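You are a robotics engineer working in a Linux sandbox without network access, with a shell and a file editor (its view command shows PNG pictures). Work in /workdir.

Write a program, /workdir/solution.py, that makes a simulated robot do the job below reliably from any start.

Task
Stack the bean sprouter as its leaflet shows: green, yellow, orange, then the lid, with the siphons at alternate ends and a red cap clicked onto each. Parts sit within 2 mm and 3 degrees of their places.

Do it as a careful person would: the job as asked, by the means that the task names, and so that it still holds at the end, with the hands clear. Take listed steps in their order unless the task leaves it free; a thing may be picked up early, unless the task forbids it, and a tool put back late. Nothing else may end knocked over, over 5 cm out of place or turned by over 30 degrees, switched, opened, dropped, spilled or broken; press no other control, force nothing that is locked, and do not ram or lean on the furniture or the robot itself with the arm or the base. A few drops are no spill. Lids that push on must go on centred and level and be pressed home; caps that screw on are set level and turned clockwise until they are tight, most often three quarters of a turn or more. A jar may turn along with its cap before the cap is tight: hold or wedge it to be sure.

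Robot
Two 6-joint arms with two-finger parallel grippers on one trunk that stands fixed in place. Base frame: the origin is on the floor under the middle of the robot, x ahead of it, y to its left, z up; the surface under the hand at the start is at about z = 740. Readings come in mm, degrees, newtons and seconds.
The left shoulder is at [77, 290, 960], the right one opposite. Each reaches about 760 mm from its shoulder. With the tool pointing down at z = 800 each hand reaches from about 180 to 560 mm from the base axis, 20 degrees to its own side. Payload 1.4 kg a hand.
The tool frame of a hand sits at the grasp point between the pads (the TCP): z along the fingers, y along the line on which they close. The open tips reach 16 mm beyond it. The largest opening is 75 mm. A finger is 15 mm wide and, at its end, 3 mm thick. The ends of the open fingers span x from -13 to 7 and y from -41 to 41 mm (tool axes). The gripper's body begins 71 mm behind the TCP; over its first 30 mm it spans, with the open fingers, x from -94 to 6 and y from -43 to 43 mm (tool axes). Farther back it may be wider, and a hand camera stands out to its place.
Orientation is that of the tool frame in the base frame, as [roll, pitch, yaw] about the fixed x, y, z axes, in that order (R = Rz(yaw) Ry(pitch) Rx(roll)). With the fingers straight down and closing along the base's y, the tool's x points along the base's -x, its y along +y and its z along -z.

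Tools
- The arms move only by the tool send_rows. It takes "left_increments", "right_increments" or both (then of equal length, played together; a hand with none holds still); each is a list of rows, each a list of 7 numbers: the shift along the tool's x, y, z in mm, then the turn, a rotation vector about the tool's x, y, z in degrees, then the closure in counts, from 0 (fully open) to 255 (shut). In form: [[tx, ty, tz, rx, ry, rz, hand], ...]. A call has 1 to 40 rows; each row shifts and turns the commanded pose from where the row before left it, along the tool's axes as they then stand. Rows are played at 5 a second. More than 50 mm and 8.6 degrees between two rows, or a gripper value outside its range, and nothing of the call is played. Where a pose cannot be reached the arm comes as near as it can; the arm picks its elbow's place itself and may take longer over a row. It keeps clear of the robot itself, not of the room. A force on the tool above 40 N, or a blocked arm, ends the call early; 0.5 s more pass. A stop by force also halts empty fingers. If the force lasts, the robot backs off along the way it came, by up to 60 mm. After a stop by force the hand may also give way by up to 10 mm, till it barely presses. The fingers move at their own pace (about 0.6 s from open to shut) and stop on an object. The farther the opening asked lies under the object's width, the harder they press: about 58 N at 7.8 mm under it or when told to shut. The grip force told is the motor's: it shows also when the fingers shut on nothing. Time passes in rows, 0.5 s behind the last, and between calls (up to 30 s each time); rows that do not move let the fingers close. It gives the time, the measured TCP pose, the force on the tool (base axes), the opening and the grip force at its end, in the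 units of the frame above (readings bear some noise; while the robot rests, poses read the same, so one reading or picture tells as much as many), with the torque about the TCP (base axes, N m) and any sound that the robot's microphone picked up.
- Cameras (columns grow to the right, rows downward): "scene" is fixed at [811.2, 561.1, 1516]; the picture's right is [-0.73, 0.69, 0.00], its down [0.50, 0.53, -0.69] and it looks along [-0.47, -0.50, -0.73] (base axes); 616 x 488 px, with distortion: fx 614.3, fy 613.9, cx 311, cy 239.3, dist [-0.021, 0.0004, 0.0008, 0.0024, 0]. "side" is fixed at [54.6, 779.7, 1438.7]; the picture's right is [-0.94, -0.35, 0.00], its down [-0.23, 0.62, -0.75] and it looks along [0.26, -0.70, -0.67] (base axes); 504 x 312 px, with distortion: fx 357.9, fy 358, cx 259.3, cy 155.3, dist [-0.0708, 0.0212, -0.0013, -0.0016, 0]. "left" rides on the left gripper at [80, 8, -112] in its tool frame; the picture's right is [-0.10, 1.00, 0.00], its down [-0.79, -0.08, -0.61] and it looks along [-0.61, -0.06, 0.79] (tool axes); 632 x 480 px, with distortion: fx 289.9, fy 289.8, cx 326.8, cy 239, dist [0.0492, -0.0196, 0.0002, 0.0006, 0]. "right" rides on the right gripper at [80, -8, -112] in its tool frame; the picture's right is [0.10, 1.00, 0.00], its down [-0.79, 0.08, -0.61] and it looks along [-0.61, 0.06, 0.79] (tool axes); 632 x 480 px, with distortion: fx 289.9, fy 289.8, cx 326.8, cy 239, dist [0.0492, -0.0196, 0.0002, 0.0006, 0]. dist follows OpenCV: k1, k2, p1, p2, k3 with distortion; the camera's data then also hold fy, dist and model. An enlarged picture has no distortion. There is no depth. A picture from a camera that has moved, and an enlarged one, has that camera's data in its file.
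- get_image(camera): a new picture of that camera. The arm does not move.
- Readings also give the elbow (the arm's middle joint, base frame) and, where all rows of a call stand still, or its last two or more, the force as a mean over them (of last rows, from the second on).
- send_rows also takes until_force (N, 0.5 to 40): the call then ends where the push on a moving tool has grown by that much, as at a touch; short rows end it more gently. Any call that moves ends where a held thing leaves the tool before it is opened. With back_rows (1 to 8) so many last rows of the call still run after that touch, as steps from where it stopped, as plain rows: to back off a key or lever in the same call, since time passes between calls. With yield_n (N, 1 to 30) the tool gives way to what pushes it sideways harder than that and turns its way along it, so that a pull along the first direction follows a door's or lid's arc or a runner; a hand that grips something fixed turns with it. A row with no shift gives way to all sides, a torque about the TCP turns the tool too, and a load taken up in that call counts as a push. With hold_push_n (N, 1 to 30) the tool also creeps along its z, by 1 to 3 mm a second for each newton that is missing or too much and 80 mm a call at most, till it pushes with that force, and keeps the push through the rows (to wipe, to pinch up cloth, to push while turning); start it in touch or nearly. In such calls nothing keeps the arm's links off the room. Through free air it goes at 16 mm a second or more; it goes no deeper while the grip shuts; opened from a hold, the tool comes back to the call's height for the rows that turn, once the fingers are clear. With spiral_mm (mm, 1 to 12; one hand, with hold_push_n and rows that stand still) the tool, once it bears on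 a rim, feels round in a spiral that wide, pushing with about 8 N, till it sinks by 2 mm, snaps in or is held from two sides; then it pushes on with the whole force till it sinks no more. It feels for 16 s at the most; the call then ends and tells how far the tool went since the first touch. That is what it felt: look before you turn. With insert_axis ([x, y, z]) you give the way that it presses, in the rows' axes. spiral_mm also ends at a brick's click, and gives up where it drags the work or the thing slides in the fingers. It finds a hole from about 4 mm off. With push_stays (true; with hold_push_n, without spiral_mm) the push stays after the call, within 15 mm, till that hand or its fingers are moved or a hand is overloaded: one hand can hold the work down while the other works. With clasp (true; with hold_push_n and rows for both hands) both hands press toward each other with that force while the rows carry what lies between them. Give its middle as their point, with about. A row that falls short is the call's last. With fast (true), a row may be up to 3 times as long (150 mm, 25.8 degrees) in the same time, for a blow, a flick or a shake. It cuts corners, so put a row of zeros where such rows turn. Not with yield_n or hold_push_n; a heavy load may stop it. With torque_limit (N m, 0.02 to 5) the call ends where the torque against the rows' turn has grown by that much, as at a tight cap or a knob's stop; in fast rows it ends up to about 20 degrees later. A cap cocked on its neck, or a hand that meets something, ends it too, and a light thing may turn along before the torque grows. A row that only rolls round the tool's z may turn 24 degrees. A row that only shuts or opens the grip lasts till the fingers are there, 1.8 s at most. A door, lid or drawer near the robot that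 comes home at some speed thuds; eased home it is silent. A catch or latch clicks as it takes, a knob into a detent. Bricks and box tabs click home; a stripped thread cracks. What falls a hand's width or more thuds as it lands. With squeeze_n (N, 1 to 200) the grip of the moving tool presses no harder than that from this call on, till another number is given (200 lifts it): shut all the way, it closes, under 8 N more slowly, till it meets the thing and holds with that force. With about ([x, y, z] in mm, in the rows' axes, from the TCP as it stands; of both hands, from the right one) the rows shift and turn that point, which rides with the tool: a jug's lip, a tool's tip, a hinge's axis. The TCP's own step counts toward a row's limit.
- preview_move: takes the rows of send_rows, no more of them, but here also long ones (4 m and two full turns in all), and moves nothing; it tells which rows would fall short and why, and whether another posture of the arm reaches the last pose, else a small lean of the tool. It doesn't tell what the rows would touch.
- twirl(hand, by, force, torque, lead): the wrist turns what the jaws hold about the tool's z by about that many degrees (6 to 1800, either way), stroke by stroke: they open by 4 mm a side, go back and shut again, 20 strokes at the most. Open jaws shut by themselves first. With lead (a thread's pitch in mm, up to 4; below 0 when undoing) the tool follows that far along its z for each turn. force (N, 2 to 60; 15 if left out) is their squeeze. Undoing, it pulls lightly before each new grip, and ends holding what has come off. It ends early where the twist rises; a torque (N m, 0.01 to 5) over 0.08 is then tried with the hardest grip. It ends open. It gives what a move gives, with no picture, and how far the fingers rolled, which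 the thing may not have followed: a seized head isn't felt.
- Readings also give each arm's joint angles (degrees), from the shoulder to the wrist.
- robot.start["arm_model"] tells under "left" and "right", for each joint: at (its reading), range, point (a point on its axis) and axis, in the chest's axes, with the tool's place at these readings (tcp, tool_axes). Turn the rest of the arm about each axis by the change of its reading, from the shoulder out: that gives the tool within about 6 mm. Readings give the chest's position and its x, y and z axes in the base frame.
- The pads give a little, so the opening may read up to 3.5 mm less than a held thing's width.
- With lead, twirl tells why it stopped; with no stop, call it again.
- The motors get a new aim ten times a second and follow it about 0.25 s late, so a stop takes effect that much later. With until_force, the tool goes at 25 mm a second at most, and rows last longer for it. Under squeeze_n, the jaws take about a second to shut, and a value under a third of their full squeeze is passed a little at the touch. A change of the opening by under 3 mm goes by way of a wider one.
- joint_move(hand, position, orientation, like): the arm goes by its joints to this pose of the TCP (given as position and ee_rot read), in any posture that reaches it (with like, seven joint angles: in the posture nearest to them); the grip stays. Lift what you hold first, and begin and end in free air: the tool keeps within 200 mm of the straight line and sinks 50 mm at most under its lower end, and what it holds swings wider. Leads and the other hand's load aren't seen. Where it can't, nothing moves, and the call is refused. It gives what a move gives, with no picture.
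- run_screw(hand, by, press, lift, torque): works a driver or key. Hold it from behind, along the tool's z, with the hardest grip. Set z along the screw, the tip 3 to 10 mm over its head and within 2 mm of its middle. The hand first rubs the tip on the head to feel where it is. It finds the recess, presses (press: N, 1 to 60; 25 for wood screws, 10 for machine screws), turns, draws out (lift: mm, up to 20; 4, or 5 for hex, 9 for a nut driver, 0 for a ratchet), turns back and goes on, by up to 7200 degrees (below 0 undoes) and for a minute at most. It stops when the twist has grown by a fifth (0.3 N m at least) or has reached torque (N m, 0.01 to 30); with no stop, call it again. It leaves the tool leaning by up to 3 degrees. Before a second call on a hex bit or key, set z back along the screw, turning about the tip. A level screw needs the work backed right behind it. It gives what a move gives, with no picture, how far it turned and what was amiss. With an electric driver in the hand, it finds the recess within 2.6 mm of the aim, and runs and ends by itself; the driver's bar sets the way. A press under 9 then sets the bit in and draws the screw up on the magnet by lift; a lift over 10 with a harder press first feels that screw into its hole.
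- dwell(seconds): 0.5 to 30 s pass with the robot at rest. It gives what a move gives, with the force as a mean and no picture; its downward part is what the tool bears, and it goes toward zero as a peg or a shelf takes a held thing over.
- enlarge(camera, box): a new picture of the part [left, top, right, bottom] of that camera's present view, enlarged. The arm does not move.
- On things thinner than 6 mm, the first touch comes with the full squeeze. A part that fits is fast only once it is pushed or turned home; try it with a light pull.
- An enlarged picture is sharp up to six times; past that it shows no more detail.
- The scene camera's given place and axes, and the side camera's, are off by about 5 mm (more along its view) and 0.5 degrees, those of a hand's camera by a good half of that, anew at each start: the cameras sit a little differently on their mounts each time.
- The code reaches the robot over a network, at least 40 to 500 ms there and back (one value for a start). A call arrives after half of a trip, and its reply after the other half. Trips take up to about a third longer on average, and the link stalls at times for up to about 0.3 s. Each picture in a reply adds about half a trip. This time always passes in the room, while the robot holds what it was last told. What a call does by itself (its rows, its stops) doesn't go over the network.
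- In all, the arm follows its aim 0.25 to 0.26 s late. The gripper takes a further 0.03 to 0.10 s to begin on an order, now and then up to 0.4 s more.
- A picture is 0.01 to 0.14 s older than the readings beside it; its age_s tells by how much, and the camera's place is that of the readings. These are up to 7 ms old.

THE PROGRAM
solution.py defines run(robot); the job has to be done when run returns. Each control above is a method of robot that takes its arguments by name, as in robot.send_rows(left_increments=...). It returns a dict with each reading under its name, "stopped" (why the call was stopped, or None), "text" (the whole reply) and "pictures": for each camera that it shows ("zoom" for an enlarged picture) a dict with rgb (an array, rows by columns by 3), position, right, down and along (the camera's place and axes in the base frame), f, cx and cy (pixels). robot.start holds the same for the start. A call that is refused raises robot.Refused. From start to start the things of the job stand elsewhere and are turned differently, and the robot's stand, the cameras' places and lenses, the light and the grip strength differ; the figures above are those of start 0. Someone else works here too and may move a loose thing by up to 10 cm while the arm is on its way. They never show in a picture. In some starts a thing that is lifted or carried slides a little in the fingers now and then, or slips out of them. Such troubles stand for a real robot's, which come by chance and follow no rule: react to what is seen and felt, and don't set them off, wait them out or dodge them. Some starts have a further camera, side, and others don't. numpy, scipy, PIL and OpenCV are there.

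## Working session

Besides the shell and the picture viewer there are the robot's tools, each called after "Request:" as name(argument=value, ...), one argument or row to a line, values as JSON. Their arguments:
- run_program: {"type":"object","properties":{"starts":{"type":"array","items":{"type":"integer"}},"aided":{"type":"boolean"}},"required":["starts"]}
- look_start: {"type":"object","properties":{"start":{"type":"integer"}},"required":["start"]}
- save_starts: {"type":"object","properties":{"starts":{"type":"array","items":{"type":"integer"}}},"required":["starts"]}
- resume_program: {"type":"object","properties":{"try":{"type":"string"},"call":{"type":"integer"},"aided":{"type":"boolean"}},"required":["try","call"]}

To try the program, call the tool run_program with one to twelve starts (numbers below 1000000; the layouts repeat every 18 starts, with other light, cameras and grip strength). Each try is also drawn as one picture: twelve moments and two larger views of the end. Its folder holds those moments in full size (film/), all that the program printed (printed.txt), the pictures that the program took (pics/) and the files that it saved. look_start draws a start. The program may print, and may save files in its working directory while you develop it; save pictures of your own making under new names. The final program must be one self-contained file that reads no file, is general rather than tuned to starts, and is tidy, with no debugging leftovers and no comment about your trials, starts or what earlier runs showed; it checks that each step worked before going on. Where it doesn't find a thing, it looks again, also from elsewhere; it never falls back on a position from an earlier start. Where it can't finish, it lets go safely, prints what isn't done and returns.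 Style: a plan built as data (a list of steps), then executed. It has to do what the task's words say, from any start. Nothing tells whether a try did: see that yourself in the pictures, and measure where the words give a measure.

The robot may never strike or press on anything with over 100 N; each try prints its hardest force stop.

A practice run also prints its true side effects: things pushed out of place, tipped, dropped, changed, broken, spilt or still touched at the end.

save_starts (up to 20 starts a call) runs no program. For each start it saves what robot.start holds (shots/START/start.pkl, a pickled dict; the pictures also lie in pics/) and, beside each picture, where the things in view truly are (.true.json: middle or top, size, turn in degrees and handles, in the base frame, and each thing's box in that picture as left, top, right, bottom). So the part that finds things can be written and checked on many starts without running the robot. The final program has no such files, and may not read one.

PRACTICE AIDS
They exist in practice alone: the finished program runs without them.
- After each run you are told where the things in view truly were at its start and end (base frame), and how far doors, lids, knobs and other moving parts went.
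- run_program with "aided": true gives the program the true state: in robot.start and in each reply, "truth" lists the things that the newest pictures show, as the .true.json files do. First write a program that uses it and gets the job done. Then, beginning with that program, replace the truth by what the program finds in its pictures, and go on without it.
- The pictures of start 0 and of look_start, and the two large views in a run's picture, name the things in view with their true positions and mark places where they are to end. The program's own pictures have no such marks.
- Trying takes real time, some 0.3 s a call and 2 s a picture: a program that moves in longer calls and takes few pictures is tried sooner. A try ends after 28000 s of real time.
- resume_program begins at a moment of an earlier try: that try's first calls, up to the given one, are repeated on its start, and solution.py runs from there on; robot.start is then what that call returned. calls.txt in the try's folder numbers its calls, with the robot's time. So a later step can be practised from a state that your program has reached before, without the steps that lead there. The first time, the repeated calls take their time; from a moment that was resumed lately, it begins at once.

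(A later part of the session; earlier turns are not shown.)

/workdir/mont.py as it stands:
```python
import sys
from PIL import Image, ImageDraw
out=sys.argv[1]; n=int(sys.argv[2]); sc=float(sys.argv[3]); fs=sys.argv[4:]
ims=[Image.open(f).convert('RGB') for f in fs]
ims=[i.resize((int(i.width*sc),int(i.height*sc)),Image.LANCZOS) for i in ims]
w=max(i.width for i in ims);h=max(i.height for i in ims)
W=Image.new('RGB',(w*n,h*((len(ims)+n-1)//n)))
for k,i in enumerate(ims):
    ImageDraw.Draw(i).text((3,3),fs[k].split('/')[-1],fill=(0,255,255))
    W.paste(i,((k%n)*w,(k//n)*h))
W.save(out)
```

View /workdir/pics/a.png

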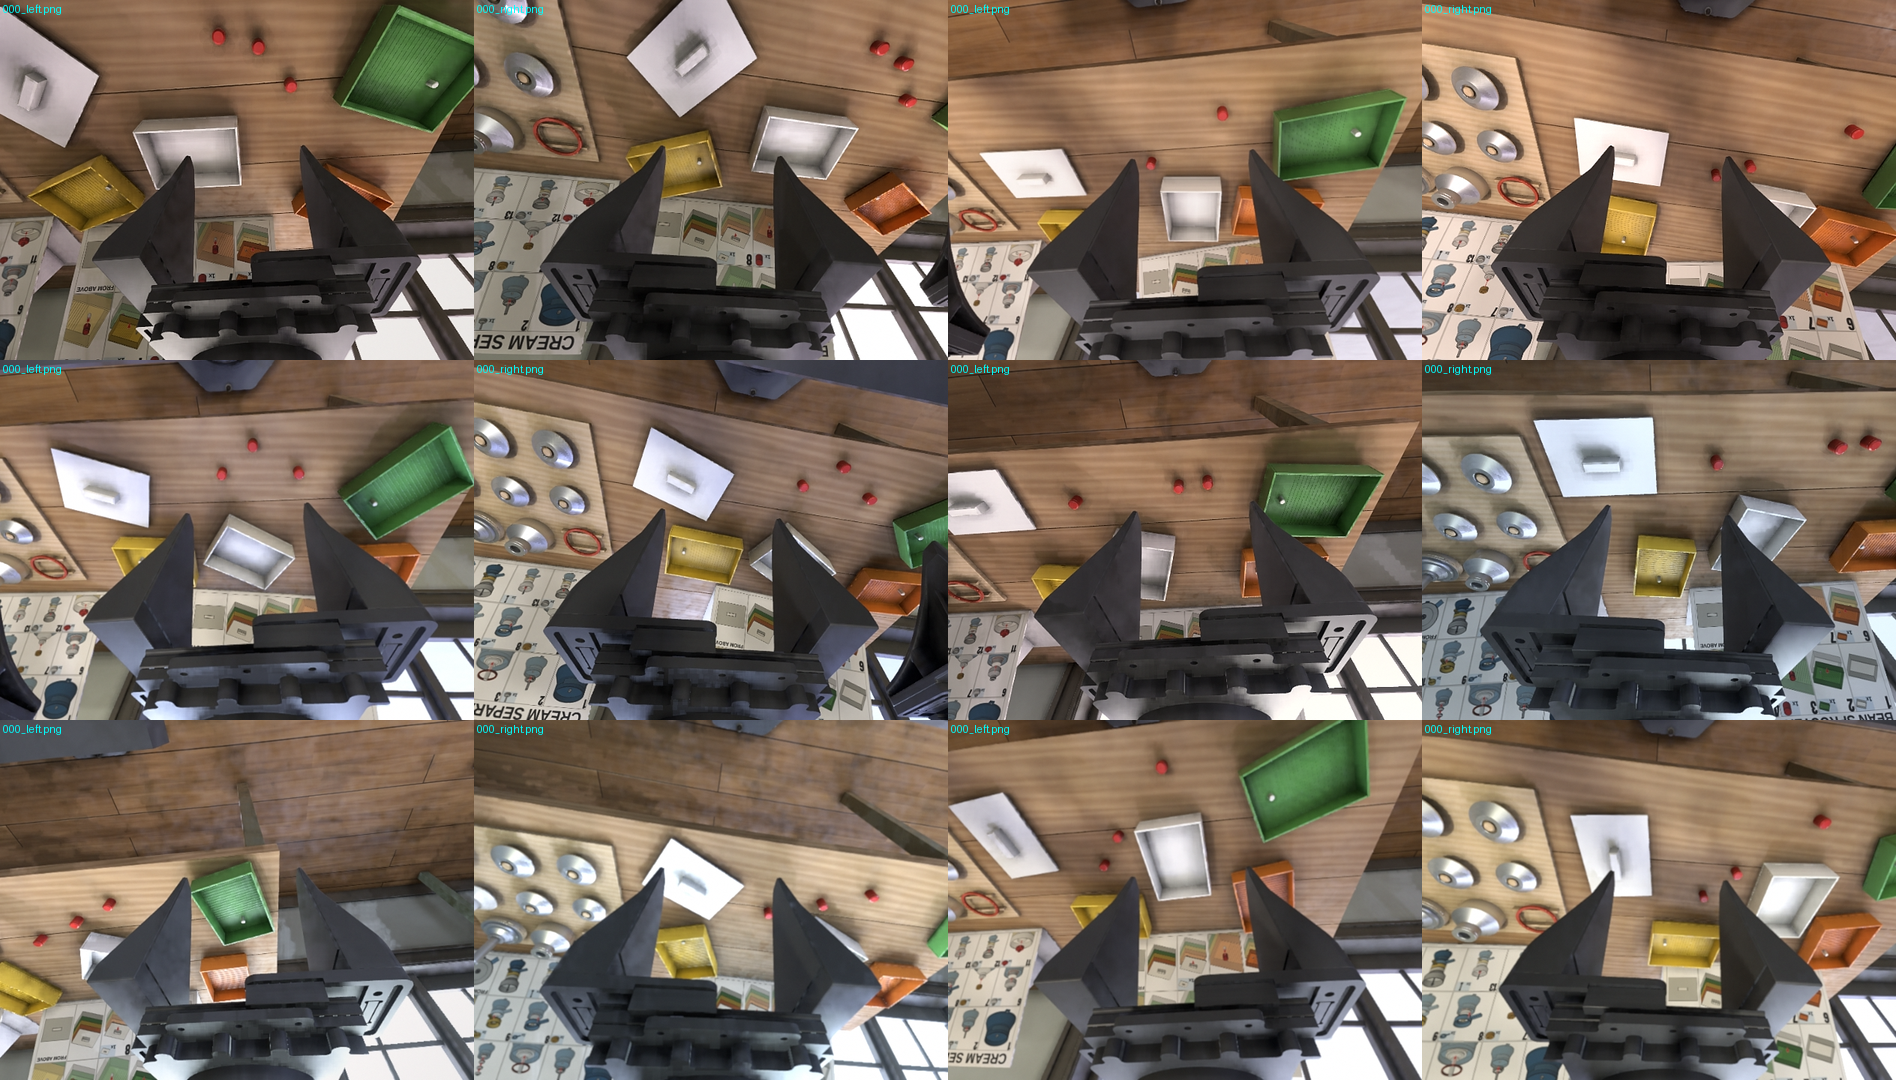

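```bash
mkdir -p /workdir/dev; cd /workdir; cat > dev/base.py <<'E'
import numpy as np, pickle
from scipy.spatial.transform import Rotation as Rot
def pose(R=np.eye(3), p=(0,0,0)):
    T=np.eye(4); T[:3,:3]=R; T[:3,3]=p; return T
def inv(T):
    return pose(T[:3,:3].T, -T[:3,:3].T@T[:3,3])
def rv(v): return Rot.from_rotvec(v,degrees=True).as_matrix()
def torv(R): return Rot.from_matrix(R[:3,:3]).as_rotvec(degrees=True)
def Rz(a): return rv([0,0,a])
def Ry(a): return rv([0,a,0])
def Rx(a): return rv([a,0,0])
DOWN=np.diag([-1.,1,-1])
def tool(p,yaw=0,tilt=0): return pose(Rz(yaw)@DOWN@Ry(-tilt),p)
def read(r,h): return pose(Rot.from_euler('xyz',r[h+'_ee_rot'],degrees=True).as_matrix(), r[h+'_position'])
def campose(p):
    R=np.array([p['right'],p['down'],p['along']]).T
    u,_,vt=np.linalg.svd(R); return pose(u@vt,p['position'])
class Kin:
    def __init__(s,start,h):
        m=start['arm_model'][h]; k=[0,1,3,4,5,6]; s.k=k
        C=pose(np.array(start['chest axes']).T,start['chest position'])
        s.at=np.array(m['at'])[k]; s.rng=np.array(m['range'])[k]
        s.pt=np.array(m['point'])[k]@C[:3,:3].T+C[:3,3]; s.ax=np.array(m['axis'])[k]@C[:3,:3].T
        s.ax/=np.linalg.norm(s.ax,axis=1)[:,None]
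        s.T0=C@pose(np.array(m['tool_axes']).T,m['tcp'])
    def fk(s,q):
        T=np.eye(4)
        for a,p,d in zip(s.ax,s.pt,np.asarray(q)-s.at):
            R=rv(a*d); T=T@pose(R,p-R@p)
        return T@s.T0
class Bot:
    def __init__(s,robot):
        s.r=robot; s.last=robot.start; s.cmd={h:read(robot.start,h) for h in ('left','right')}; s.g={'left':0,'right':0}; s.log=[('start',None,robot.start,dict(s.cmd))]
    def rows(s,h,T,step=30,turn=6,hold=0):
        A=s.cmd[h]; d=T[:3,3]-A[:3,3]; w=torv(A[:3,:3].T@T[:3,:3])
        n=int(max(1,np.ceil(np.linalg.norm(d)/step),np.ceil(np.linalg.norm(w)/turn)))
        out=[];P=A
        for i in range(1,n+1):
            N=pose(A[:3,:3]@rv(w*i/n),A[:3,3]+d*i/n); D=inv(P)@N; P=N
            out.append([*map(float,D[:3,3]),*map(float,torv(D)),s.g[h]])
        s.cmd[h]=T.copy()
        return out+[[0,0,0,0,0,0,s.g[h]]]*hold
    def send(s,h,rows,**kw):
        for i in range(0,len(rows),40):
            s.last=s.r.send_rows(**{h+'_increments':rows[i:i+40]},**kw)
            s.log.append(('move',h,s.last,dict(s.cmd)))
            if s.last['stopped']: print('STOP',s.last['stopped']); break
        return s.last
    def go(s,h,T,step=30,turn=6,hold=0,**kw):
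        return s.send(h,s.rows(h,T,step,turn,hold),**kw)
    def grip(s,h,g,**kw):
        s.g[h]=g; return s.send(h,[[0,0,0,0,0,0,g]],**kw)
    def show(s,h,tag=''):
        M=read(s.last,h); C=s.cmd[h]
        print(tag,h,'cmd',C[:3,3].round(1),'err',(M[:3,3]-C[:3,3]).round(1),torv(M[:3,:3]@C[:3,:3].T).round(1),'F',s.last[h+'_ft_force'],'gap',s.last[h+'_finger_gap'],s.last[h+'_gripper_force'],'t',s.last['time_s'],[ (k,v) for k,v in s.last.items() if 'sound' in k or 'hear' in k])
    def pic(s,cam,box=None):
        r=s.r.get_image(camera=cam) if box is None else s.r.enlarge(camera=cam,box=[int(b) for b in box])
        p=list(r['pictures'].values())[0]
        s.log.append(('pic',cam,dict(pic=p,last={k:v for k,v in s.last.items() if k!='pictures'},truth=r.get('truth')),dict(s.cmd)))
        return p
    def save(s): pickle.dump(s.log,open('log.pkl','wb'))
def truth(r,name): return [t for t in r['truth'] if name in t['name']]
E
cat > solution.py <<'E'
import sys; sys.path.insert(0,'/workdir/dev')
from base import *
def run(robot):
    b=Bot(robot); h='left'; K=Kin(robot.start,h)
    g=truth(robot.start,'green')[0]; c=np.array(g['centre'])
    def go(T,pic=True,**kw):
        b.go(h,T,**kw); b.show(h)
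        q=np.array(b.last[h+'_joint angles'])[K.k]; D=inv(K.fk(q))@read(b.last,h)
        if pic: b.pic(h)
    P=np.array([c[0]+50,c[1],860])
    go(tool(P))
    go(tool(P),hold=3,pic=False)
    go(tool(P),hold=3,pic=False)
    for ax in range(3):
        for d in (2,4,6,8,12,20,18,16,14,12,8,0,-10,0):
            go(tool(P+np.eye(3)[ax]*d))
    for yaw in (-30,-60,-90,-60,-30,0,30,60,90,60,30,0):
        go(tool(np.array([c[0],c[1],860])+Rz(yaw)@[50,0,0],yaw))
    for tilt in (5,10,20,30,20,10,5,0,-5,-10,-5,0):
        go(tool(P,0,tilt))
    for z in (900,950,990,950,900,860,830):
        go(tool([P[0],P[1],z]))
    for d in ((-100,0),(0,-120),(0,120),(60,0)):
        go(tool([P[0]+d[0],P[1]+d[1],920]))
    b.save()
E
```

```text
(no output)
```

Request:
run_program(
  starts=[6],
  aided=true,
)

```text
start 6: the program ran to its end; ended at 115 s after 158 calls; force stops 0; side effects: none; picture: runs/004_start6/film.png
truly, at the start (base frame, mm): sprouter drip dish middle [533.0, 99.0, 763.0], turned -159.0 degrees; green seed tray middle [382.0, 299.0, 762.0], turned 79.0 degrees; yellow seed tray middle [572.0, -232.0, 762.0], turned 26.0 degrees; orange seed tray middle [608.0, 293.0, 762.0], turned -17.0 degrees; sprouter lid middle [383.0, -233.0, 756.0], turned 82.0 degrees; siphon cap middle [416.0, 16.0, 750.0], turned -111.0 degrees; siphon cap middle [459.0, -65.0, 750.0], turned 95.0 degrees; siphon cap middle [506.0, -59.0, 750.0], turned -46.0 degrees; cone disc middle [364.0, -425.0, 771.0], turned -90.0 degrees; cone disc middle [454.0, -425.0, 771.0], turned -90.0 degrees; cone disc middle [364.0, -520.0, 771.0], turned -90.0 degrees; red sealing ring middle [554.0, -420.0, 761.0], turned -90.0 degrees
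truly, at the end (base frame, mm): sprouter drip dish middle [533.0, 99.0, 763.0], turned -159.0 degrees; green seed tray middle [426.0, 272.0, 762.0], turned 80.0 degrees; yellow seed tray middle [572.0, -232.0, 762.0], turned 26.0 degrees; orange seed tray middle [608.0, 293.0, 762.0], turned -17.0 degrees; sprouter lid middle [383.0, -233.0, 756.0], turned 82.0 degrees; siphon cap middle [416.0, 16.0, 750.0], turned -111.0 degrees; siphon cap middle [459.0, -65.0, 750.0], turned 95.0 degrees; siphon cap middle [506.0, -59.0, 750.0], turned -46.0 degrees; cone disc middle [364.0, -425.0, 771.0], turned -90.0 degrees; cone disc middle [454.0, -425.0, 771.0], turned -90.0 degrees; cone disc middle [364.0, -520.0, 771.0], turned -90.0 degrees; sprouter leaflet middle [775.0, -13.0, 873.0], turned -89.0 degrees; red sealing ring middle [554.0, -420.0, 761.0], turned -90.0 degrees
-0.3] gap 75.2 0.0 t 80.8 []
 left cmd [432. 299. 860.] err [-0.8  0.9 -1. ] [-0.1  0.2  0.3] F [2.9, -0.3, -0.3] gap 75.2 0.1 t 82.2 []
 left cmd [432. 299. 860.] err [-0.5  0.4 -0.5] [0.1 0.5 0. ] F [2.8, -0.2, 0.5] gap 75.2 0.0 t 83.4 []
 left cmd [432. 299. 860.] err [-0.9  0.5 -0.5] [-0.   0.5  0.1] F [4.1, -0.1, -0.4] gap 75.2 0.0 t 84.8 []
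 left cmd [432. 299. 860.] err [-0.6  0.6 -0.6] [-0.   0.5  0.1] F [2.8, 0.4, -0.2] gap 75.2 0.0 t 86.3 []
 left cmd [432. 299. 860.] err [0.2 0.2 1. ] [-0.  -0.1  0. ] F [-2.8, 0.1, -0.3] gap 75.2 0.1 t 87.7 []
 left cmd [432. 299. 860.] err [0.5 0.6 0.8] [-0.  -0.2  0. ] F [-3.8, -0.2, 0.1] gap 75.2 0.1 t 89.1 []
 left cmd [432. 299. 860.] err [0.4 0.6 0.7] [-0.1 -0.1 -0. ] F [-2.9, -0.3, -0.5] gap 75.2 0.0 t 90.3 []
 left cmd [432. 299. 860.] err [0.4 0.3 0.6] [ 0.  -0.2 -0. ] F [-2.6, 0.8, 0.1] gap 75.2 0.0 t 91.5 []
 left cmd [432. 299. 860.] err [ 0.  -0.1  0.8] [-0.1 -0.1 -0.1] F [-3.8, -0.3, -0.6] gap 75.2 0.1 t 92.7 []
 left cmd [432. 299. 860.] err [ 0.1 -0.2  1.2] [-0.  -0.2 -0.1] F [-3.7, 0.4, 0.4] gap 75.2 0.1 t 93.9 []
 left cmd [432. 299. 860.] err [-0.4 -0.2 -0.9] [ 0.   0.2 -0.1] F [3.1, -0.5, 0.1] gap 75.2 0.1 t 95.1 []
 left cmd [432. 299. 860.] err [ 0.2 -0.2 -0.8] [ 0.   0.3 -0.1] F [3.2, -0.1, -0.2] gap 75.2 0.1 t 96.3 []
 left cmd [432. 299. 900.] err [-0.1  0.2 -1.6] [ 0.   0.2 -0.1] F [-2.0, 0.6, -1.3] gap 75.2 0.0 t 97.7 []
 left cmd [432. 299. 950.] err [-0.7 -0.7 -2.6] [ 0.   0.3 -0.2] F [-1.1, -0.7, -1.8] gap 75.2 0.0 t 99.0 []
 left cmd [432. 299. 990.] err [ 0.3 -1.9 -0.7] [-0.  -0.1 -0.2] F [-4.1, -0.4, -1.8] gap 75.2 0.0 t 100.4 []
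 left cmd [432. 299. 950.] err [-0.7 -0.3 -0.5] [-0.   0.4 -0. ] F [4.1, -0.2, 0.9] gap 75.2 0.0 t 101.8 []
 left cmd [432. 299. 900.] err [-1.8 -1.2  1.2] [ 0.   0.1 -0.1] F [1.2, 0.6, 0.5] gap 75.2 0.1 t 103.3 []
 left cmd [432. 299. 860.] err [-0.6 -0.4  1.2] [ 0. -0. -0.] F [-0.2, -0.3, 1.6] gap 75.2 0.0 t 104.6 []
 left cmd [432. 299. 830.] err [-0.2  0.4  1.2] [-0.  -0.   0.1] F [-1.0, -1.4, 1.0] gap 75.2 0.0 t 105.9 []
 left cmd [332. 299. 920.] err [ 1.1 -0.6  0.2] [-0.  -0.1  0. ] F [2.1, -0.1, 0.0] gap 75.2 0.1 t 108.0 []
 left cmd [432. 179. 920.] err [ 0.1 -0.6  2.5] [-0.2  0.  -0.3] F [-2.9, 1.0, -0.1] gap 75.2 0.0 t 110.2 []
 left cmd [432. 419. 920.] err [ 0.2 -0.2  0.8] [ 0.3 -0.1  0.3] F [-4.4, -1.4, -0.8] gap 75.2 0.2 t 112.8 []
 left cmd [492. 299. 920.] err [-1.7 -1.5 -1.2] [-0.   0.  -0.3] F [-5.3, 0.7, -0.7] gap 75.2 0.0 t 114.8 []
```

```bash
cd /workdir; head -56 runs/004_start6/printed.txt | cut -c7-100; python3 mont.py pics/a.png 3 1 $(ls runs/004_start6/pics/*_left.png | sed -n '2p;47p;53p;60p;70p;75p'); python3 -c "
import pickle
L=pickle.load(open('runs/004_start6/log.pkl','rb'))
last=None
for i,e in enumerate(L):
    t=[x['centre'] for x in e[2]['truth'] if 'green' in x['name']]
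    if t!=last: print(i,e[0],t)
    last=t
"
```

```text
cmd [432. 299. 860.] err [-1.5  1.1  0.5] [0.1 0.2 0.2] F [-3.3, 0.0, 0.2] gap 75.2 0.0 t 2.5 
cmd [432. 299. 860.] err [-1.3  1.2  0.4] [0.1 0.1 0.3] F [-2.0, -0.4, 0.1] gap 75.2 0.0 t 4.2
cmd [432. 299. 860.] err [-1.2  1.2  0.4] [0.1 0.1 0.3] F [-1.7, -0.9, 1.1] gap 75.2 0.0 t 5.8
cmd [434. 299. 860.] err [-0.6  1.5  0.1] [ 0.1 -0.1  0.3] F [-2.7, -0.4, -0.4] gap 75.2 0.0 t
cmd [436. 299. 860.] err [0.4 1.1 0.7] [ 0.1 -0.2  0.2] F [-2.1, -0.3, -0.5] gap 75.2 0.0 t 7.
cmd [438. 299. 860.] err [0.6 1.1 0.4] [ 0.1 -0.2  0.2] F [-4.0, 0.4, -0.8] gap 75.2 0.0 t 9.1
cmd [440. 299. 860.] err [-0.2  0.6  1.1] [ 0.1 -0.2  0.1] F [-2.9, 0.5, -0.2] gap 75.2 0.0 t 
cmd [444. 299. 860.] err [0.1 0.7 0.1] [ 0.1 -0.2  0.1] F [-3.4, 0.2, -0.7] gap 75.2 0.1 t 11.
cmd [452. 299. 860.] err [0.  1.  0.5] [ 0.1 -0.2  0.2] F [-3.4, 0.1, 0.1] gap 75.2 0.0 t 12.8
cmd [450. 299. 860.] err [ 0.1  0.8 -0.5] [0.1 0.  0.1] F [3.5, -0.1, -1.2] gap 75.2 0.1 t 14.
cmd [448. 299. 860.] err [-1.  1. -1.] [0.1 0.3 0.2] F [4.7, 0.0, -0.4] gap 75.2 0.1 t 15.2 []
cmd [446. 299. 860.] err [-0.9  1.1 -0.7] [0.1 0.3 0.2] F [4.3, -0.1, -0.3] gap 75.2 0.0 t 16.
cmd [444. 299. 860.] err [-1.4  1.  -0.5] [0.1 0.4 0.2] F [4.3, 0.4, -1.2] gap 75.2 0.0 t 17.6
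cmd [440. 299. 860.] err [-1.2  1.1 -0.6] [0.1 0.4 0.2] F [3.7, -0.5, 1.0] gap 75.2 0.0 t 18.8
cmd [432. 299. 860.] err [-1.6  0.7 -0.8] [0.1 0.3 0.2] F [3.9, 0.9, -1.4] gap 75.2 0.1 t 20.0
cmd [422. 299. 860.] err [-1.8  0.8 -1.3] [0.1 0.3 0.1] F [3.5, 0.9, 0.6] gap 75.2 0.0 t 21.2 
cmd [432. 299. 860.] err [-0.6  1.   0. ] [ 0.1 -0.2  0.2] F [-2.8, 0.0, 0.4] gap 75.2 0.1 t 2
cmd [432. 301. 860.] err [0.6 0.4 0.1] [ 0.1 -0.2  0.2] F [-1.9, -0.5, 0.1] gap 75.2 0.1 t 23.
cmd [432. 303. 860.] err [ 0.5  0.8 -0.1] [ 0.1 -0.2  0.2] F [0.6, 0.5, 0.2] gap 75.2 0.0 t 24
cmd [432. 305. 860.] err [-0.6 -0.3 -0.4] [0.1 0.  0.2] F [-1.8, -0.1, 0.6] gap 75.2 0.0 t 26.
cmd [432. 307. 860.] err [-0.3  0.4 -0.2] [ 0.1 -0.1  0.2] F [-1.8, -1.2, -0.1] gap 75.2 0.1 t
cmd [432. 311. 860.] err [0.1 0.5 0.1] [ 0.1 -0.2  0.2] F [-1.2, -0.2, 0.2] gap 75.2 0.1 t 28.
cmd [432. 319. 860.] err [0.6 0.4 0.2] [ 0.1 -0.2  0.2] F [-3.5, -0.5, -0.2] gap 75.2 0.0 t 29
cmd [432. 317. 860.] err [0.7 0.8 0. ] [ 0.1 -0.2  0. ] F [0.1, -0.6, -0.8] gap 75.2 0.0 t 30.
cmd [432. 315. 860.] err [ 0.   1.3 -0.5] [ 0.1 -0.  -0.2] F [1.1, 1.0, -0.6] gap 75.2 0.0 t 3
cmd [432. 313. 860.] err [-0.4  1.5 -0.7] [ 0.1 -0.  -0.2] F [1.8, 0.9, 0.1] gap 75.2 0.0 t 33
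cmd [432. 311. 860.] err [-1.   0.8 -0.6] [ 0.1  0.1 -0.2] F [-0.4, 0.2, -1.0] gap 75.2 0.0 t 
cmd [432. 307. 860.] err [-0.5  1.5 -0.6] [ 0.1  0.1 -0.3] F [-1.4, 0.1, -0.4] gap 75.2 0.1 t 
cmd [432. 299. 860.] err [-0.1  2.  -0.5] [ 0.1 -0.  -0.2] F [-0.2, 0.0, -0.8] gap 75.2 0.1 t 
cmd [432. 289. 860.] err [-0.5  0.8 -0.8] [ 0.   0.1 -0.3] F [0.3, 0.3, -0.4] gap 75.2 0.1 t 3
cmd [432. 299. 860.] err [-0.6  0.8 -1. ] [0.1 0.1 0.2] F [-1.5, 0.1, -0.1] gap 75.2 0.0 t 39.
cmd [432. 299. 862.] err [-1.   0.2 -1.4] [0.1 0.1 0.1] F [0.1, -0.1, -1.5] gap 75.2 0.1 t 40.
cmd [432. 299. 864.] err [-1.   0.6 -2. ] [0.1 0.1 0.2] F [1.1, -0.1, -1.5] gap 75.2 0.0 t 41.
cmd [432. 299. 866.] err [-0.2  1.1 -1.2] [0.1 0.1 0.2] F [0.3, -0.2, -1.2] gap 75.2 0.1 t 43.
cmd [432. 299. 868.] err [-0.6  0.8 -1.9] [0.1 0.1 0.2] F [0.2, -1.1, -0.2] gap 75.2 0.1 t 44.
cmd [432. 299. 872.] err [ 0.6  0.7 -2.3] [0.1 0.  0.1] F [0.2, 0.1, -1.7] gap 75.2 0.0 t 45.6
cmd [432. 299. 880.] err [-0.8  0.9 -2.4] [0.1 0.1 0.1] F [-2.2, -0.2, -1.3] gap 75.2 0.0 t 46
cmd [432. 299. 878.] err [-0.7  0.5 -0.8] [0.1 0.1 0.1] F [2.1, 0.0, 0.9] gap 75.2 0.1 t 48.1 
cmd [432. 299. 876.] err [0.  0.7 0.4] [-0.   0.1  0.1] F [-0.6, 0.3, 1.6] gap 75.2 0.1 t 49.3
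cmd [432. 299. 874.] err [-0.3  0.6  0.9] [-0.   0.2  0.1] F [-2.0, 0.7, 0.5] gap 75.2 0.1 t 5
cmd [432. 299. 872.] err [0.3 0.7 0.8] [-0.   0.1  0.1] F [-0.1, 0.3, 1.7] gap 75.2 0.1 t 51.7
cmd [432. 299. 868.] err [-0.4  1.1  1.6] [0.  0.  0.2] F [1.2, -0.3, -0.4] gap 75.2 0.1 t 52.
cmd [432. 299. 860.] err [0.  0.5 2.3] [0.  0.  0.1] F [0.1, -0.3, 1.3] gap 75.2 0.1 t 54.1 []
cmd [432. 299. 850.] err [0.3 0.4 1.8] [0.  0.  0.1] F [-0.6, -0.5, 1.1] gap 75.2 0.1 t 55.3 [
cmd [432. 299. 860.] err [ 0.   0.4 -1.2] [-0.   0.2  0.1] F [0.9, 0.9, -1.6] gap 75.2 0.1 t 5
cmd [425.3 274.  860. ] err [-0.1 -0.1  0.3] [0.1 0.3 0.5] F [3.0, -0.6, 0.2] gap 75.2 0.1 t 5
cmd [407.  255.7 860. ] err [-0.9  0.4  0.3] [0.1 0.6 0.2] F [2.6, -0.7, 0.2] gap 75.2 0.1 t 6
cmd [382. 249. 860.] err [-0.4  0.5 -1.1] [-0.   0.4  0.3] F [2.5, -1.0, -0.5] gap 75.2 0.0 t 
cmd [407.  255.7 860. ] err [ 1.1 -1.3 -0.6] [-0.1 -0.4 -0.3] F [-2.1, -0.1, 0.3] gap 75.2 0.1
cmd [425.3 274.  860. ] err [ 1.6 -0.6  0.7] [ 0.  -0.1 -0.5] F [1.3, -0.4, 0.0] gap 75.2 0.1 
cmd [432. 299. 860.] err [ 0.7 -0.9  1.6] [-0.  -0.3 -0.5] F [-2.6, 0.1, -0.7] gap 75.2 0.0 t 
cmd [425.3 324.  860. ] err [-0.4 -1.   0. ] [ 0.   0.4 -0.4] F [-3.0, -0.3, -0.5] gap 75.2 0.
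cmd [407.  342.3 860. ] err [-0.8  0.2 -0.2] [-0.   0.4 -0.3] F [2.0, 0.4, -0.7] gap 75.2 0.0 
cmd [382. 349. 860.] err [-0.2  0.1 -0.5] [-0.2  0.3 -0.5] F [2.9, 0.6, 0.4] gap 75.2 0.1 t 74
cmd [407.  342.3 860. ] err [ 0.8 -0.1 -0.2] [ 0.2 -0.1  0.2] F [-3.5, -0.9, -0.4] gap 75.2 0.
cmd [425.3 324.  860. ] err [-0.6  0.5  0.8] [ 0.  -0.2  0.3] F [-3.6, -0.4, -0.3] gap 75.2 0.
0 start [[382.0, 299.0, 762.0]]
149 move [[403.0, 286.0, 762.0]]
150 pic [[426.0, 272.0, 762.0]]
```

View /workdir/pics/a.png

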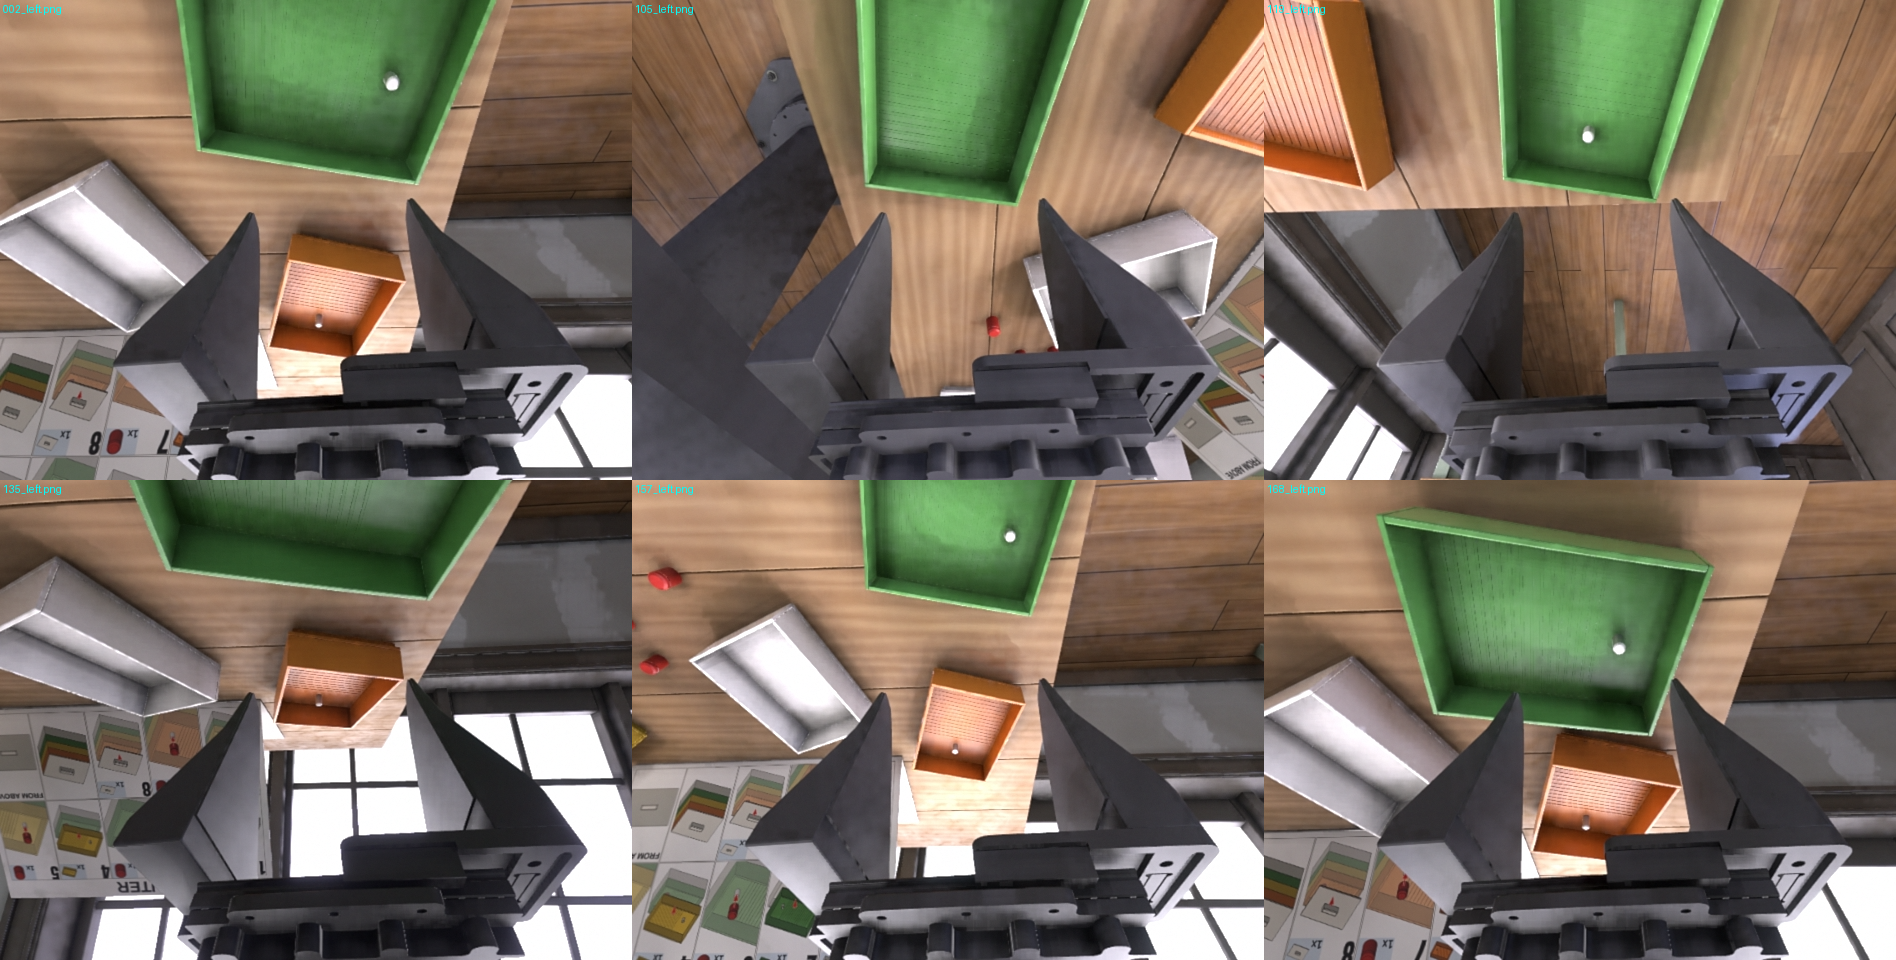

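```bash
cd /workdir; cat > solution.py <<'E'
import sys; sys.path.insert(0,'/workdir/dev')
from base import *
def box(p,X,r):
    C=inv(campose(p)); x=C[:3,:3]@X+C[:3,3]; u=p['f']*x[0]/x[2]+p['cx']; v=p['f']*x[1]/x[2]+p['cy']; s=p['f']*r/x[2]
    H,W=p['rgb'].shape[:2]
    return [max(0,u-s),max(0,v-s*.76),min(W,u+s),min(H,v+s*.76)]
def run(robot):
    b=Bot(robot); h='left'; o='right'
    def go(h,T,**kw): b.go(h,T,**kw); b.show(h)
    def tr(n): 
        b.pic('scene'); return truth(b.log[-1][2],n)
    g=tr('green')[0]; c=np.array(g['centre'])
    go(h,tool([c[0],c[1],830],0)); robot.dwell(seconds=2)
    g=tr('green')[0]; c=np.array(g['centre']); yaw=g['yaw']-90
    G=c+Rz(yaw)@[0,-74,0]
    b.grip(h,120)
    go(h,tool([G[0],G[1],830],yaw)); b.pic(h)
    go(h,tool([G[0],G[1],778],yaw),step=10); b.pic(h)
    b.grip(h,255); b.show(h); b.pic(h); print(tr('green'))
    go(h,tool([G[0],G[1],880],yaw),step=10); b.pic(h); print(tr('green'))
    go(h,tool([380,60,990],0)); b.pic(h); g=tr('green')[0]; print(g)
    go(o,tool([330,-140,900],70,40))
    p=b.pic(o); b.pic(o,box(p,np.array(g['centre']),110))
    go(o,tool([340,-110,850],70,70))
    p=b.pic(o); b.pic(o,box(p,np.array(g['centre']),110))
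    go(h,tool([380,100,960],0)@pose(Rx(0)))
    T=tool([380,120,930],0); T[:3,:3]=Rx(-35)@T[:3,:3]
    go(o,tool([330,-140,900],70,40))
    go(h,T)
    g=tr('green')[0]; print(g)
    p=b.pic(o); b.pic(o,box(p,np.array(g['centre']),110))
    T=tool([380,150,950],0); T[:3,:3]=Rx(-60)@T[:3,:3]
    go(h,T)
    g=tr('green')[0]; print(g)
    p=b.pic(o); b.pic(o,box(p,np.array(g['centre']),110))
    go(h,tool([380,60,930],0)); g=tr('green')[0]; print(g)
    p=b.pic(o); b.pic(o,box(p,np.array(g['centre']),110))
    b.pic(o,box(p,np.array(g['centre'])+[-55,-75,-20],30))
    go(h,tool([G[0],G[1],900],yaw))
    go(h,tool([G[0],G[1],778],yaw),step=10); b.grip(h,120)
    go(h,tool([G[0],G[1],900],yaw))
    # lid
    g=tr('lid')[0]; c=np.array(g['centre']); yaw=g['yaw']
    go(o,tool([c[0],c[1],830],yaw)); b.pic(o)
    go(o,tool([c[0],c[1],772],yaw),step=10); b.pic(o)
    b.grip(o,255); b.show(o); b.pic(o)
    go(o,tool([c[0],c[1],900],yaw),step=10); b.pic(o)
    go(o,tool([380,-60,940],0)); 
    b.grip(h,0)
    go(h,tool([330,140,900],-70,40))
    g=tr('lid')[0]; print(g)
    p=b.pic(h); b.pic(h,box(p,np.array(g['centre']),110))
    b.pic(h,box(p,np.array(g['centre'])+[-75,55,-12],30))
    T=tool([380,-100,920],0); T[:3,:3]=Rx(40)@T[:3,:3]
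    go(o,T); g=tr('lid')[0]
    p=b.pic(h); b.pic(h,box(p,np.array(g['centre']),110))
    go(o,tool([c[0],c[1],900],yaw))
    go(o,tool([c[0],c[1],772],yaw),step=10); b.grip(o,100)
    go(o,tool([c[0],c[1],900],yaw))
    c=np.array(tr('cap')[0]['centre']); c=np.array([416,16,750])
    go(h,tool([330,200,900],-70,40))
    go(o,tool([c[0],c[1],860],0)); b.pic(o)
    go(o,tool([c[0],c[1],800],0)); p=b.pic(o); b.pic(o,box(p,c,40))
    go(o,tool([c[0],c[1],763],0),step=10); b.pic(o)
    b.grip(o,255); b.show(o); b.pic(o)
    go(o,tool([c[0],c[1],850],0),step=10); b.pic(o); b.pic(o,[270,170,390,260])
    T=tool([380,-20,920],0); T[:3,:3]=Rx(30)@T[:3,:3]
    go(o,T); print(tr('cap'))
    p=b.pic(h); b.pic(h,box(p,T[:3,3],50))
    b.save()
E
```

```text
(no output)
```

Request:
run_program(
  starts=[6],
  aided=true,
)

```text
start 6: the program ran to its end; ended at 93 s after 85 calls; force stops 0; side effects: sp cap0 is still touched; picture: runs/005_start6/film.png
truly, at the start (base frame, mm): sprouter drip dish middle [533.0, 99.0, 763.0], turned -159.0 degrees; green seed tray middle [382.0, 299.0, 762.0], turned 79.0 degrees; yellow seed tray middle [572.0, -232.0, 762.0], turned 26.0 degrees; orange seed tray middle [608.0, 293.0, 762.0], turned -17.0 degrees; sprouter lid middle [383.0, -233.0, 756.0], turned 82.0 degrees; siphon cap middle [416.0, 16.0, 750.0], turned -111.0 degrees; siphon cap middle [459.0, -65.0, 750.0], turned 95.0 degrees; siphon cap middle [506.0, -59.0, 750.0], turned -46.0 degrees; cone disc middle [364.0, -425.0, 771.0], turned -90.0 degrees; cone disc middle [454.0, -425.0, 771.0], turned -90.0 degrees; cone disc middle [364.0, -520.0, 771.0], turned -90.0 degrees; red sealing ring middle [554.0, -420.0, 761.0], turned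 -90.0 degrees
truly, at the end (base frame, mm): sprouter drip dish middle [533.0, 99.0, 763.0], turned -159.0 degrees; green seed tray middle [380.0, 314.0, 762.0], turned 82.0 degrees; yellow seed tray middle [572.0, -232.0, 762.0], turned 26.0 degrees; orange seed tray middle [608.0, 293.0, 762.0], turned -17.0 degrees; sprouter lid middle [382.0, -233.0, 756.0], turned 82.0 degrees; siphon cap middle [378.0, -15.0, 908.0], turned -113.0 degrees; siphon cap middle [459.0, -65.0, 750.0], turned 95.0 degrees; siphon cap middle [506.0, -59.0, 750.0], turned -46.0 degrees; sprouter leaflet middle [775.0, -13.0, 873.0], turned -89.0 degrees; cone disc middle [364.0, -425.0, 771.0], turned -90.0 degrees; cone disc middle [454.0, -425.0, 771.0], turned -90.0 degrees
.9 -11.5] [ 0.1 -0.2 -0.9] F [-0.6, 0.2, -1.4] gap 39.6 0.0 t 45.5 []
 right cmd [ 383. -233.  830.] err [-0.8  1.7  0. ] [ 0.4 -0.4 -0.1] F [-2.6, -1.9, -0.5] gap 75.1 0.1 t 47.9 []
 right cmd [ 383. -233.  772.] err [-0.7  0.3  1.3] [ 0.3 -0.1 -0.1] F [-0.3, 0.5, 1.6] gap 75.1 0.0 t 50.1 []
 right cmd [ 383. -233.  772.] err [0.  0.3 0.6] [ 0.1  0.1 -0.1] F [0.8, 0.1, 0.4] gap 13.5 50.4 t 51.7 []
 right cmd [ 383. -233.  900.] err [ 1.6 -0.6 -3.3] [ 0.1  0.2 -0.2] F [0.2, -0.4, -1.6] gap 13.4 49.9 t 55.3 []
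 right cmd [380. -60. 940.] err [ 0.7 -0.4  0.4] [ 0.4 -0.2  0.3] F [-1.3, -1.3, -0.7] gap 13.4 50.4 t 59.2 []
 left cmd [330. 140. 900.] err [ -1.9  16.  -10.6] [ 0.  -0.  -0.7] F [1.8, 0.5, -0.4] gap 74.6 0.1 t 63.4 []
{'name': 'sprouter lid', 'centre': [381.0, -58.0, 921.0], 'size': [150.0, 110.0, 32.0], 'yaw': 0.0, 'tilt': 3, 'foot_top_z': [901.0, 941.0]}
 right cmd [ 380. -100.  920.] err [ 0.6 -2.  -2.2] [-0.9  0.2 -0.4] F [1.4, 0.7, -0.4] gap 13.4 50.5 t 66.7 []
 right cmd [ 383. -233.  900.] err [-1.3  0.3 -0.9] [ 0.3  0.4 -0.3] F [4.0, 1.6, -1.0] gap 13.4 49.5 t 71.2 []
 right cmd [ 383. -233.  772.] err [-0.8  0.9  1.5] [ 0.3  0.2 -0.1] F [-0.1, 0.3, 1.6] gap 13.4 50.0 t 74.5 []
 right cmd [ 383. -233.  900.] err [-1.2  0.3 -0.8] [ 0.4  0.1 -0.1] F [0.0, -0.6, 0.1] gap 45.4 0.0 t 77.3 []
 left cmd [330. 200. 900.] err [ -0.3  16.9 -10.5] [ 0.1 -0.5 -0.6] F [-0.3, -0.7, 0.4] gap 74.6 0.0 t 78.7 []
 right cmd [416.  16. 860.] err [ 0.8 -0.9  1.3] [ 0.3  0.1 -0. ] F [-2.0, -0.7, 0.0] gap 45.4 0.2 t 82.3 []
 right cmd [416.  16. 800.] err [1.3 0.8 0.9] [ 0.2  0.2 -0. ] F [1.5, 1.4, 0.0] gap 45.4 0.1 t 83.8 []
 right cmd [416.  16. 763.] err [-0.2  0.5  2.6] [ 0.2  0.2 -0. ] F [-0.2, -0.8, 1.3] gap 45.4 0.0 t 85.9 []
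 right cmd [416.  16. 763.] err [-0.4  0.2  0.8] [0.1 0.1 0.1] F [-2.5, -1.4, 0.4] gap 14.4 49.6 t 87.4 []
 right cmd [416.  16. 850.] err [ 0.4 -0.7 -1.7] [0.1 0.1 0.1] F [1.3, 0.4, -0.9] gap 14.4 49.6 t 90.2 []
 right cmd [380. -20. 920.] err [-0.2 -1.  -1.1] [-0.4  0.2 -0.2] F [2.7, 2.1, 0.3] gap 14.4 49.8 t 92.4 []
[{'name': 'siphon cap', 'centre': [378.0, -15.0, 908.0], 'size': [16.0, 16.0, 21.0], 'yaw': -113.0, 'tilt': 29, 'foot_top_z': [894.0, 923.0]}, {'name': 'siphon cap', 'centre': [459.0, -65.0, 750.0], 'size': [16.0, 16.0, 21.0], 'yaw': 95.0, 'tilt': 0, 'foot_top_z': [740.0, 761.0]}, {'name': 'siphon cap', 'centre': [506.0, -59.0, 750.0], 'size': [16.0, 16.0, 21.0], 'yaw': -46.0, 'tilt': 0, 'foot_top_z': [740.0, 761.0]}]
```

```bash
cd /workdir; head -26 runs/005_start6/printed.txt | cut -c1-150; python3 mont.py pics/a.png 4 0.75 runs/005_start6/pics/*_zoom.png; ls runs/005_start6/pics/*.png | xargs -n1 basename | grep -v scene | tr '\n' ' '
```

```text
 left cmd [382. 299. 830.] err [-1.4  0.6  0.5] [0.1 0.2 0.2] F [-0.9, -0.1, 0.6] gap 75.2 0.0 t 2.8 []
 left cmd [367.9 226.4 830. ] err [-0.9  0.9 -0.5] [ 0.   0.2 -0.3] F [-1.4, 0.7, -0.5] gap 40.3 0.1 t 8.3 []
 left cmd [367.9 226.4 778. ] err [0.5 0.  1.5] [-0.1  0.1 -0.1] F [-0.5, 0.7, 2.0] gap 40.3 0.1 t 10.5 []
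 left cmd [367.9 226.4 778. ] err [0.3 0.1 1.4] [ 0.   0.1 -0.3] F [-0.9, -0.9, 0.7] gap 2.7 50.0 t 12.1 []
[{'name': 'green seed tray', 'centre': [378.0, 298.0, 762.0], 'size': [150.0, 110.0, 44.0], 'yaw': 82.0, 'tilt': 0, 'foot_top_z': [740.0, 784.0]}]
 left cmd [367.9 226.4 880. ] err [ 0.   1.1 -1.7] [ 0.   0.1 -0.3] F [0.7, -0.5, -2.5] gap 2.3 50.4 t 15.5 []
[{'name': 'green seed tray', 'centre': [378.0, 298.0, 860.0], 'size': [150.0, 110.0, 44.0], 'yaw': 82.0, 'tilt': 1, 'foot_top_z': [837.0, 883.0]}]
 left cmd [380.  60. 990.] err [-0.1 14.  -8.8] [-0.5 -0.2 -1.4] F [-2.7, 2.5, -3.1] gap 2.3 50.0 t 18.2 []
{'name': 'green seed tray', 'centre': [376.0, 141.0, 960.0], 'size': [150.0, 110.0, 44.0], 'yaw': 92.0, 'tilt': 2, 'foot_top_z': [935.0, 985.0]}
 right cmd [ 330. -140.  900.] err [ 0.5 -0.9  0.6] [-0.3  0.2 -0.5] F [-2.3, -1.5, 0.3] gap 75.1 0.0 t 22.3 []
 right cmd [ 340. -110.  850.] err [ 1.7 -1.  -0.6] [-0.2 -0.2 -0.1] F [1.1, -0.1, 0.7] gap 75.1 0.1 t 24.7 []
 left cmd [380. 100. 960.] err [ 0.3 13.9 -9.6] [-0.2  0.1 -0.8] F [2.4, -1.9, 0.4] gap 2.3 50.2 t 26.4 []
 right cmd [ 330. -140.  900.] err [0.9 0.9 0.4] [ 0.1 -0.  -0.2] F [-2.7, -1.1, -0.9] gap 75.1 0.1 t 28.1 []
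 left cmd [380. 120. 930.] err [ -0.9  16.  -10.3] [ 0.4 -0.1 -0.6] F [2.7, 0.0, -1.9] gap 2.6 50.0 t 30.0 []
{'name': 'green seed tray', 'centre': [376.0, 183.0, 861.0], 'size': [150.0, 110.0, 44.0], 'yaw': 92.0, 'tilt': 35, 'foot_top_z': [800.0, 923.0]}
 left cmd [380. 150. 950.] err [  0.4  16.4 -11.9] [ 1.1 -0.5 -0.9] F [-2.3, -0.7, -1.1] gap 2.6 49.7 t 32.5 []
{'name': 'green seed tray', 'centre': [378.0, 187.0, 866.0], 'size': [150.0, 110.0, 44.0], 'yaw': 90.0, 'tilt': 59, 'foot_top_z': [790.0, 942.0]}
 left cmd [380.  60. 930.] err [-2.5 13.3 -9.4] [-0.7 -0.4 -1.1] F [-2.9, 1.5, -2.3] gap 2.6 50.2 t 36.1 []
{'name': 'green seed tray', 'centre': [374.0, 141.0, 895.0], 'size': [150.0, 110.0, 44.0], 'yaw': 92.0, 'tilt': 3, 'foot_top_z': [869.0, 921.0]}
 left cmd [367.9 226.4 900. ] err [  0.2  15.6 -10. ] [-0.3  0.2 -0.6] F [2.4, -0.4, -0.2] gap 2.6 49.8 t 39.4 []
 left cmd [367.9 226.4 778. ] err [-1.1 15.9  1.5] [ 0.2  0.7 -0.8] F [-1.7, 0.3, 27.9] gap 2.4 50.3 t 42.6 []
 left cmd [367.9 226.4 900. ] err [ -0.1  15.9 -11.5] [ 0.1 -0.2 -0.9] F [-0.6, 0.2, -1.4] gap 39.6 0.0 t 45.5 []
 right cmd [ 383. -233.  830.] err [-0.8  1.7  0. ] [ 0.4 -0.4 -0.1] F [-2.6, -1.9, -0.5] gap 75.1 0.1 t 47.9 []
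 right cmd [ 383. -233.  772.] err [-0.7  0.3  1.3] [ 0.3 -0.1 -0.1] F [-0.3, 0.5, 1.6] gap 75.1 0.0 t 50.1 []
 right cmd [ 383. -233.  772.] err [0.  0.3 0.6] [ 0.1  0.1 -0.1] F [0.8, 0.1, 0.4] gap 13.5 50.4 t 51.7 []
 right cmd [ 383. -233.  900.] err [ 1.6 -0.6 -3.3] [ 0.1  0.2 -0.2] F [0.2, -0.4, -1.6] gap 13.4 49.9 t 55.3 []
000_left.png 000_right.png 000_side.png 008_left.png 010_left.png 013_left.png 016_left.png 019_left.png 022_right.png 023_zoom.png 026_right.png 027_zoom.png 033_right.png 034_zoom.png 037_right.png 038_zoom.png 041_right.png 042_zoom.png 043_zoom.png 051_right.png 053_right.png 056_right.png 058_right.png 064_left.png 065_zoom.png 066_zoom.png 069_left.png 070_zoom.png 079_right.png 082_right.png 083_zoom.png 085_right.png 087_right.png 090_right.png 091_zoom.png 094_left.png 095_zoom.png 
```

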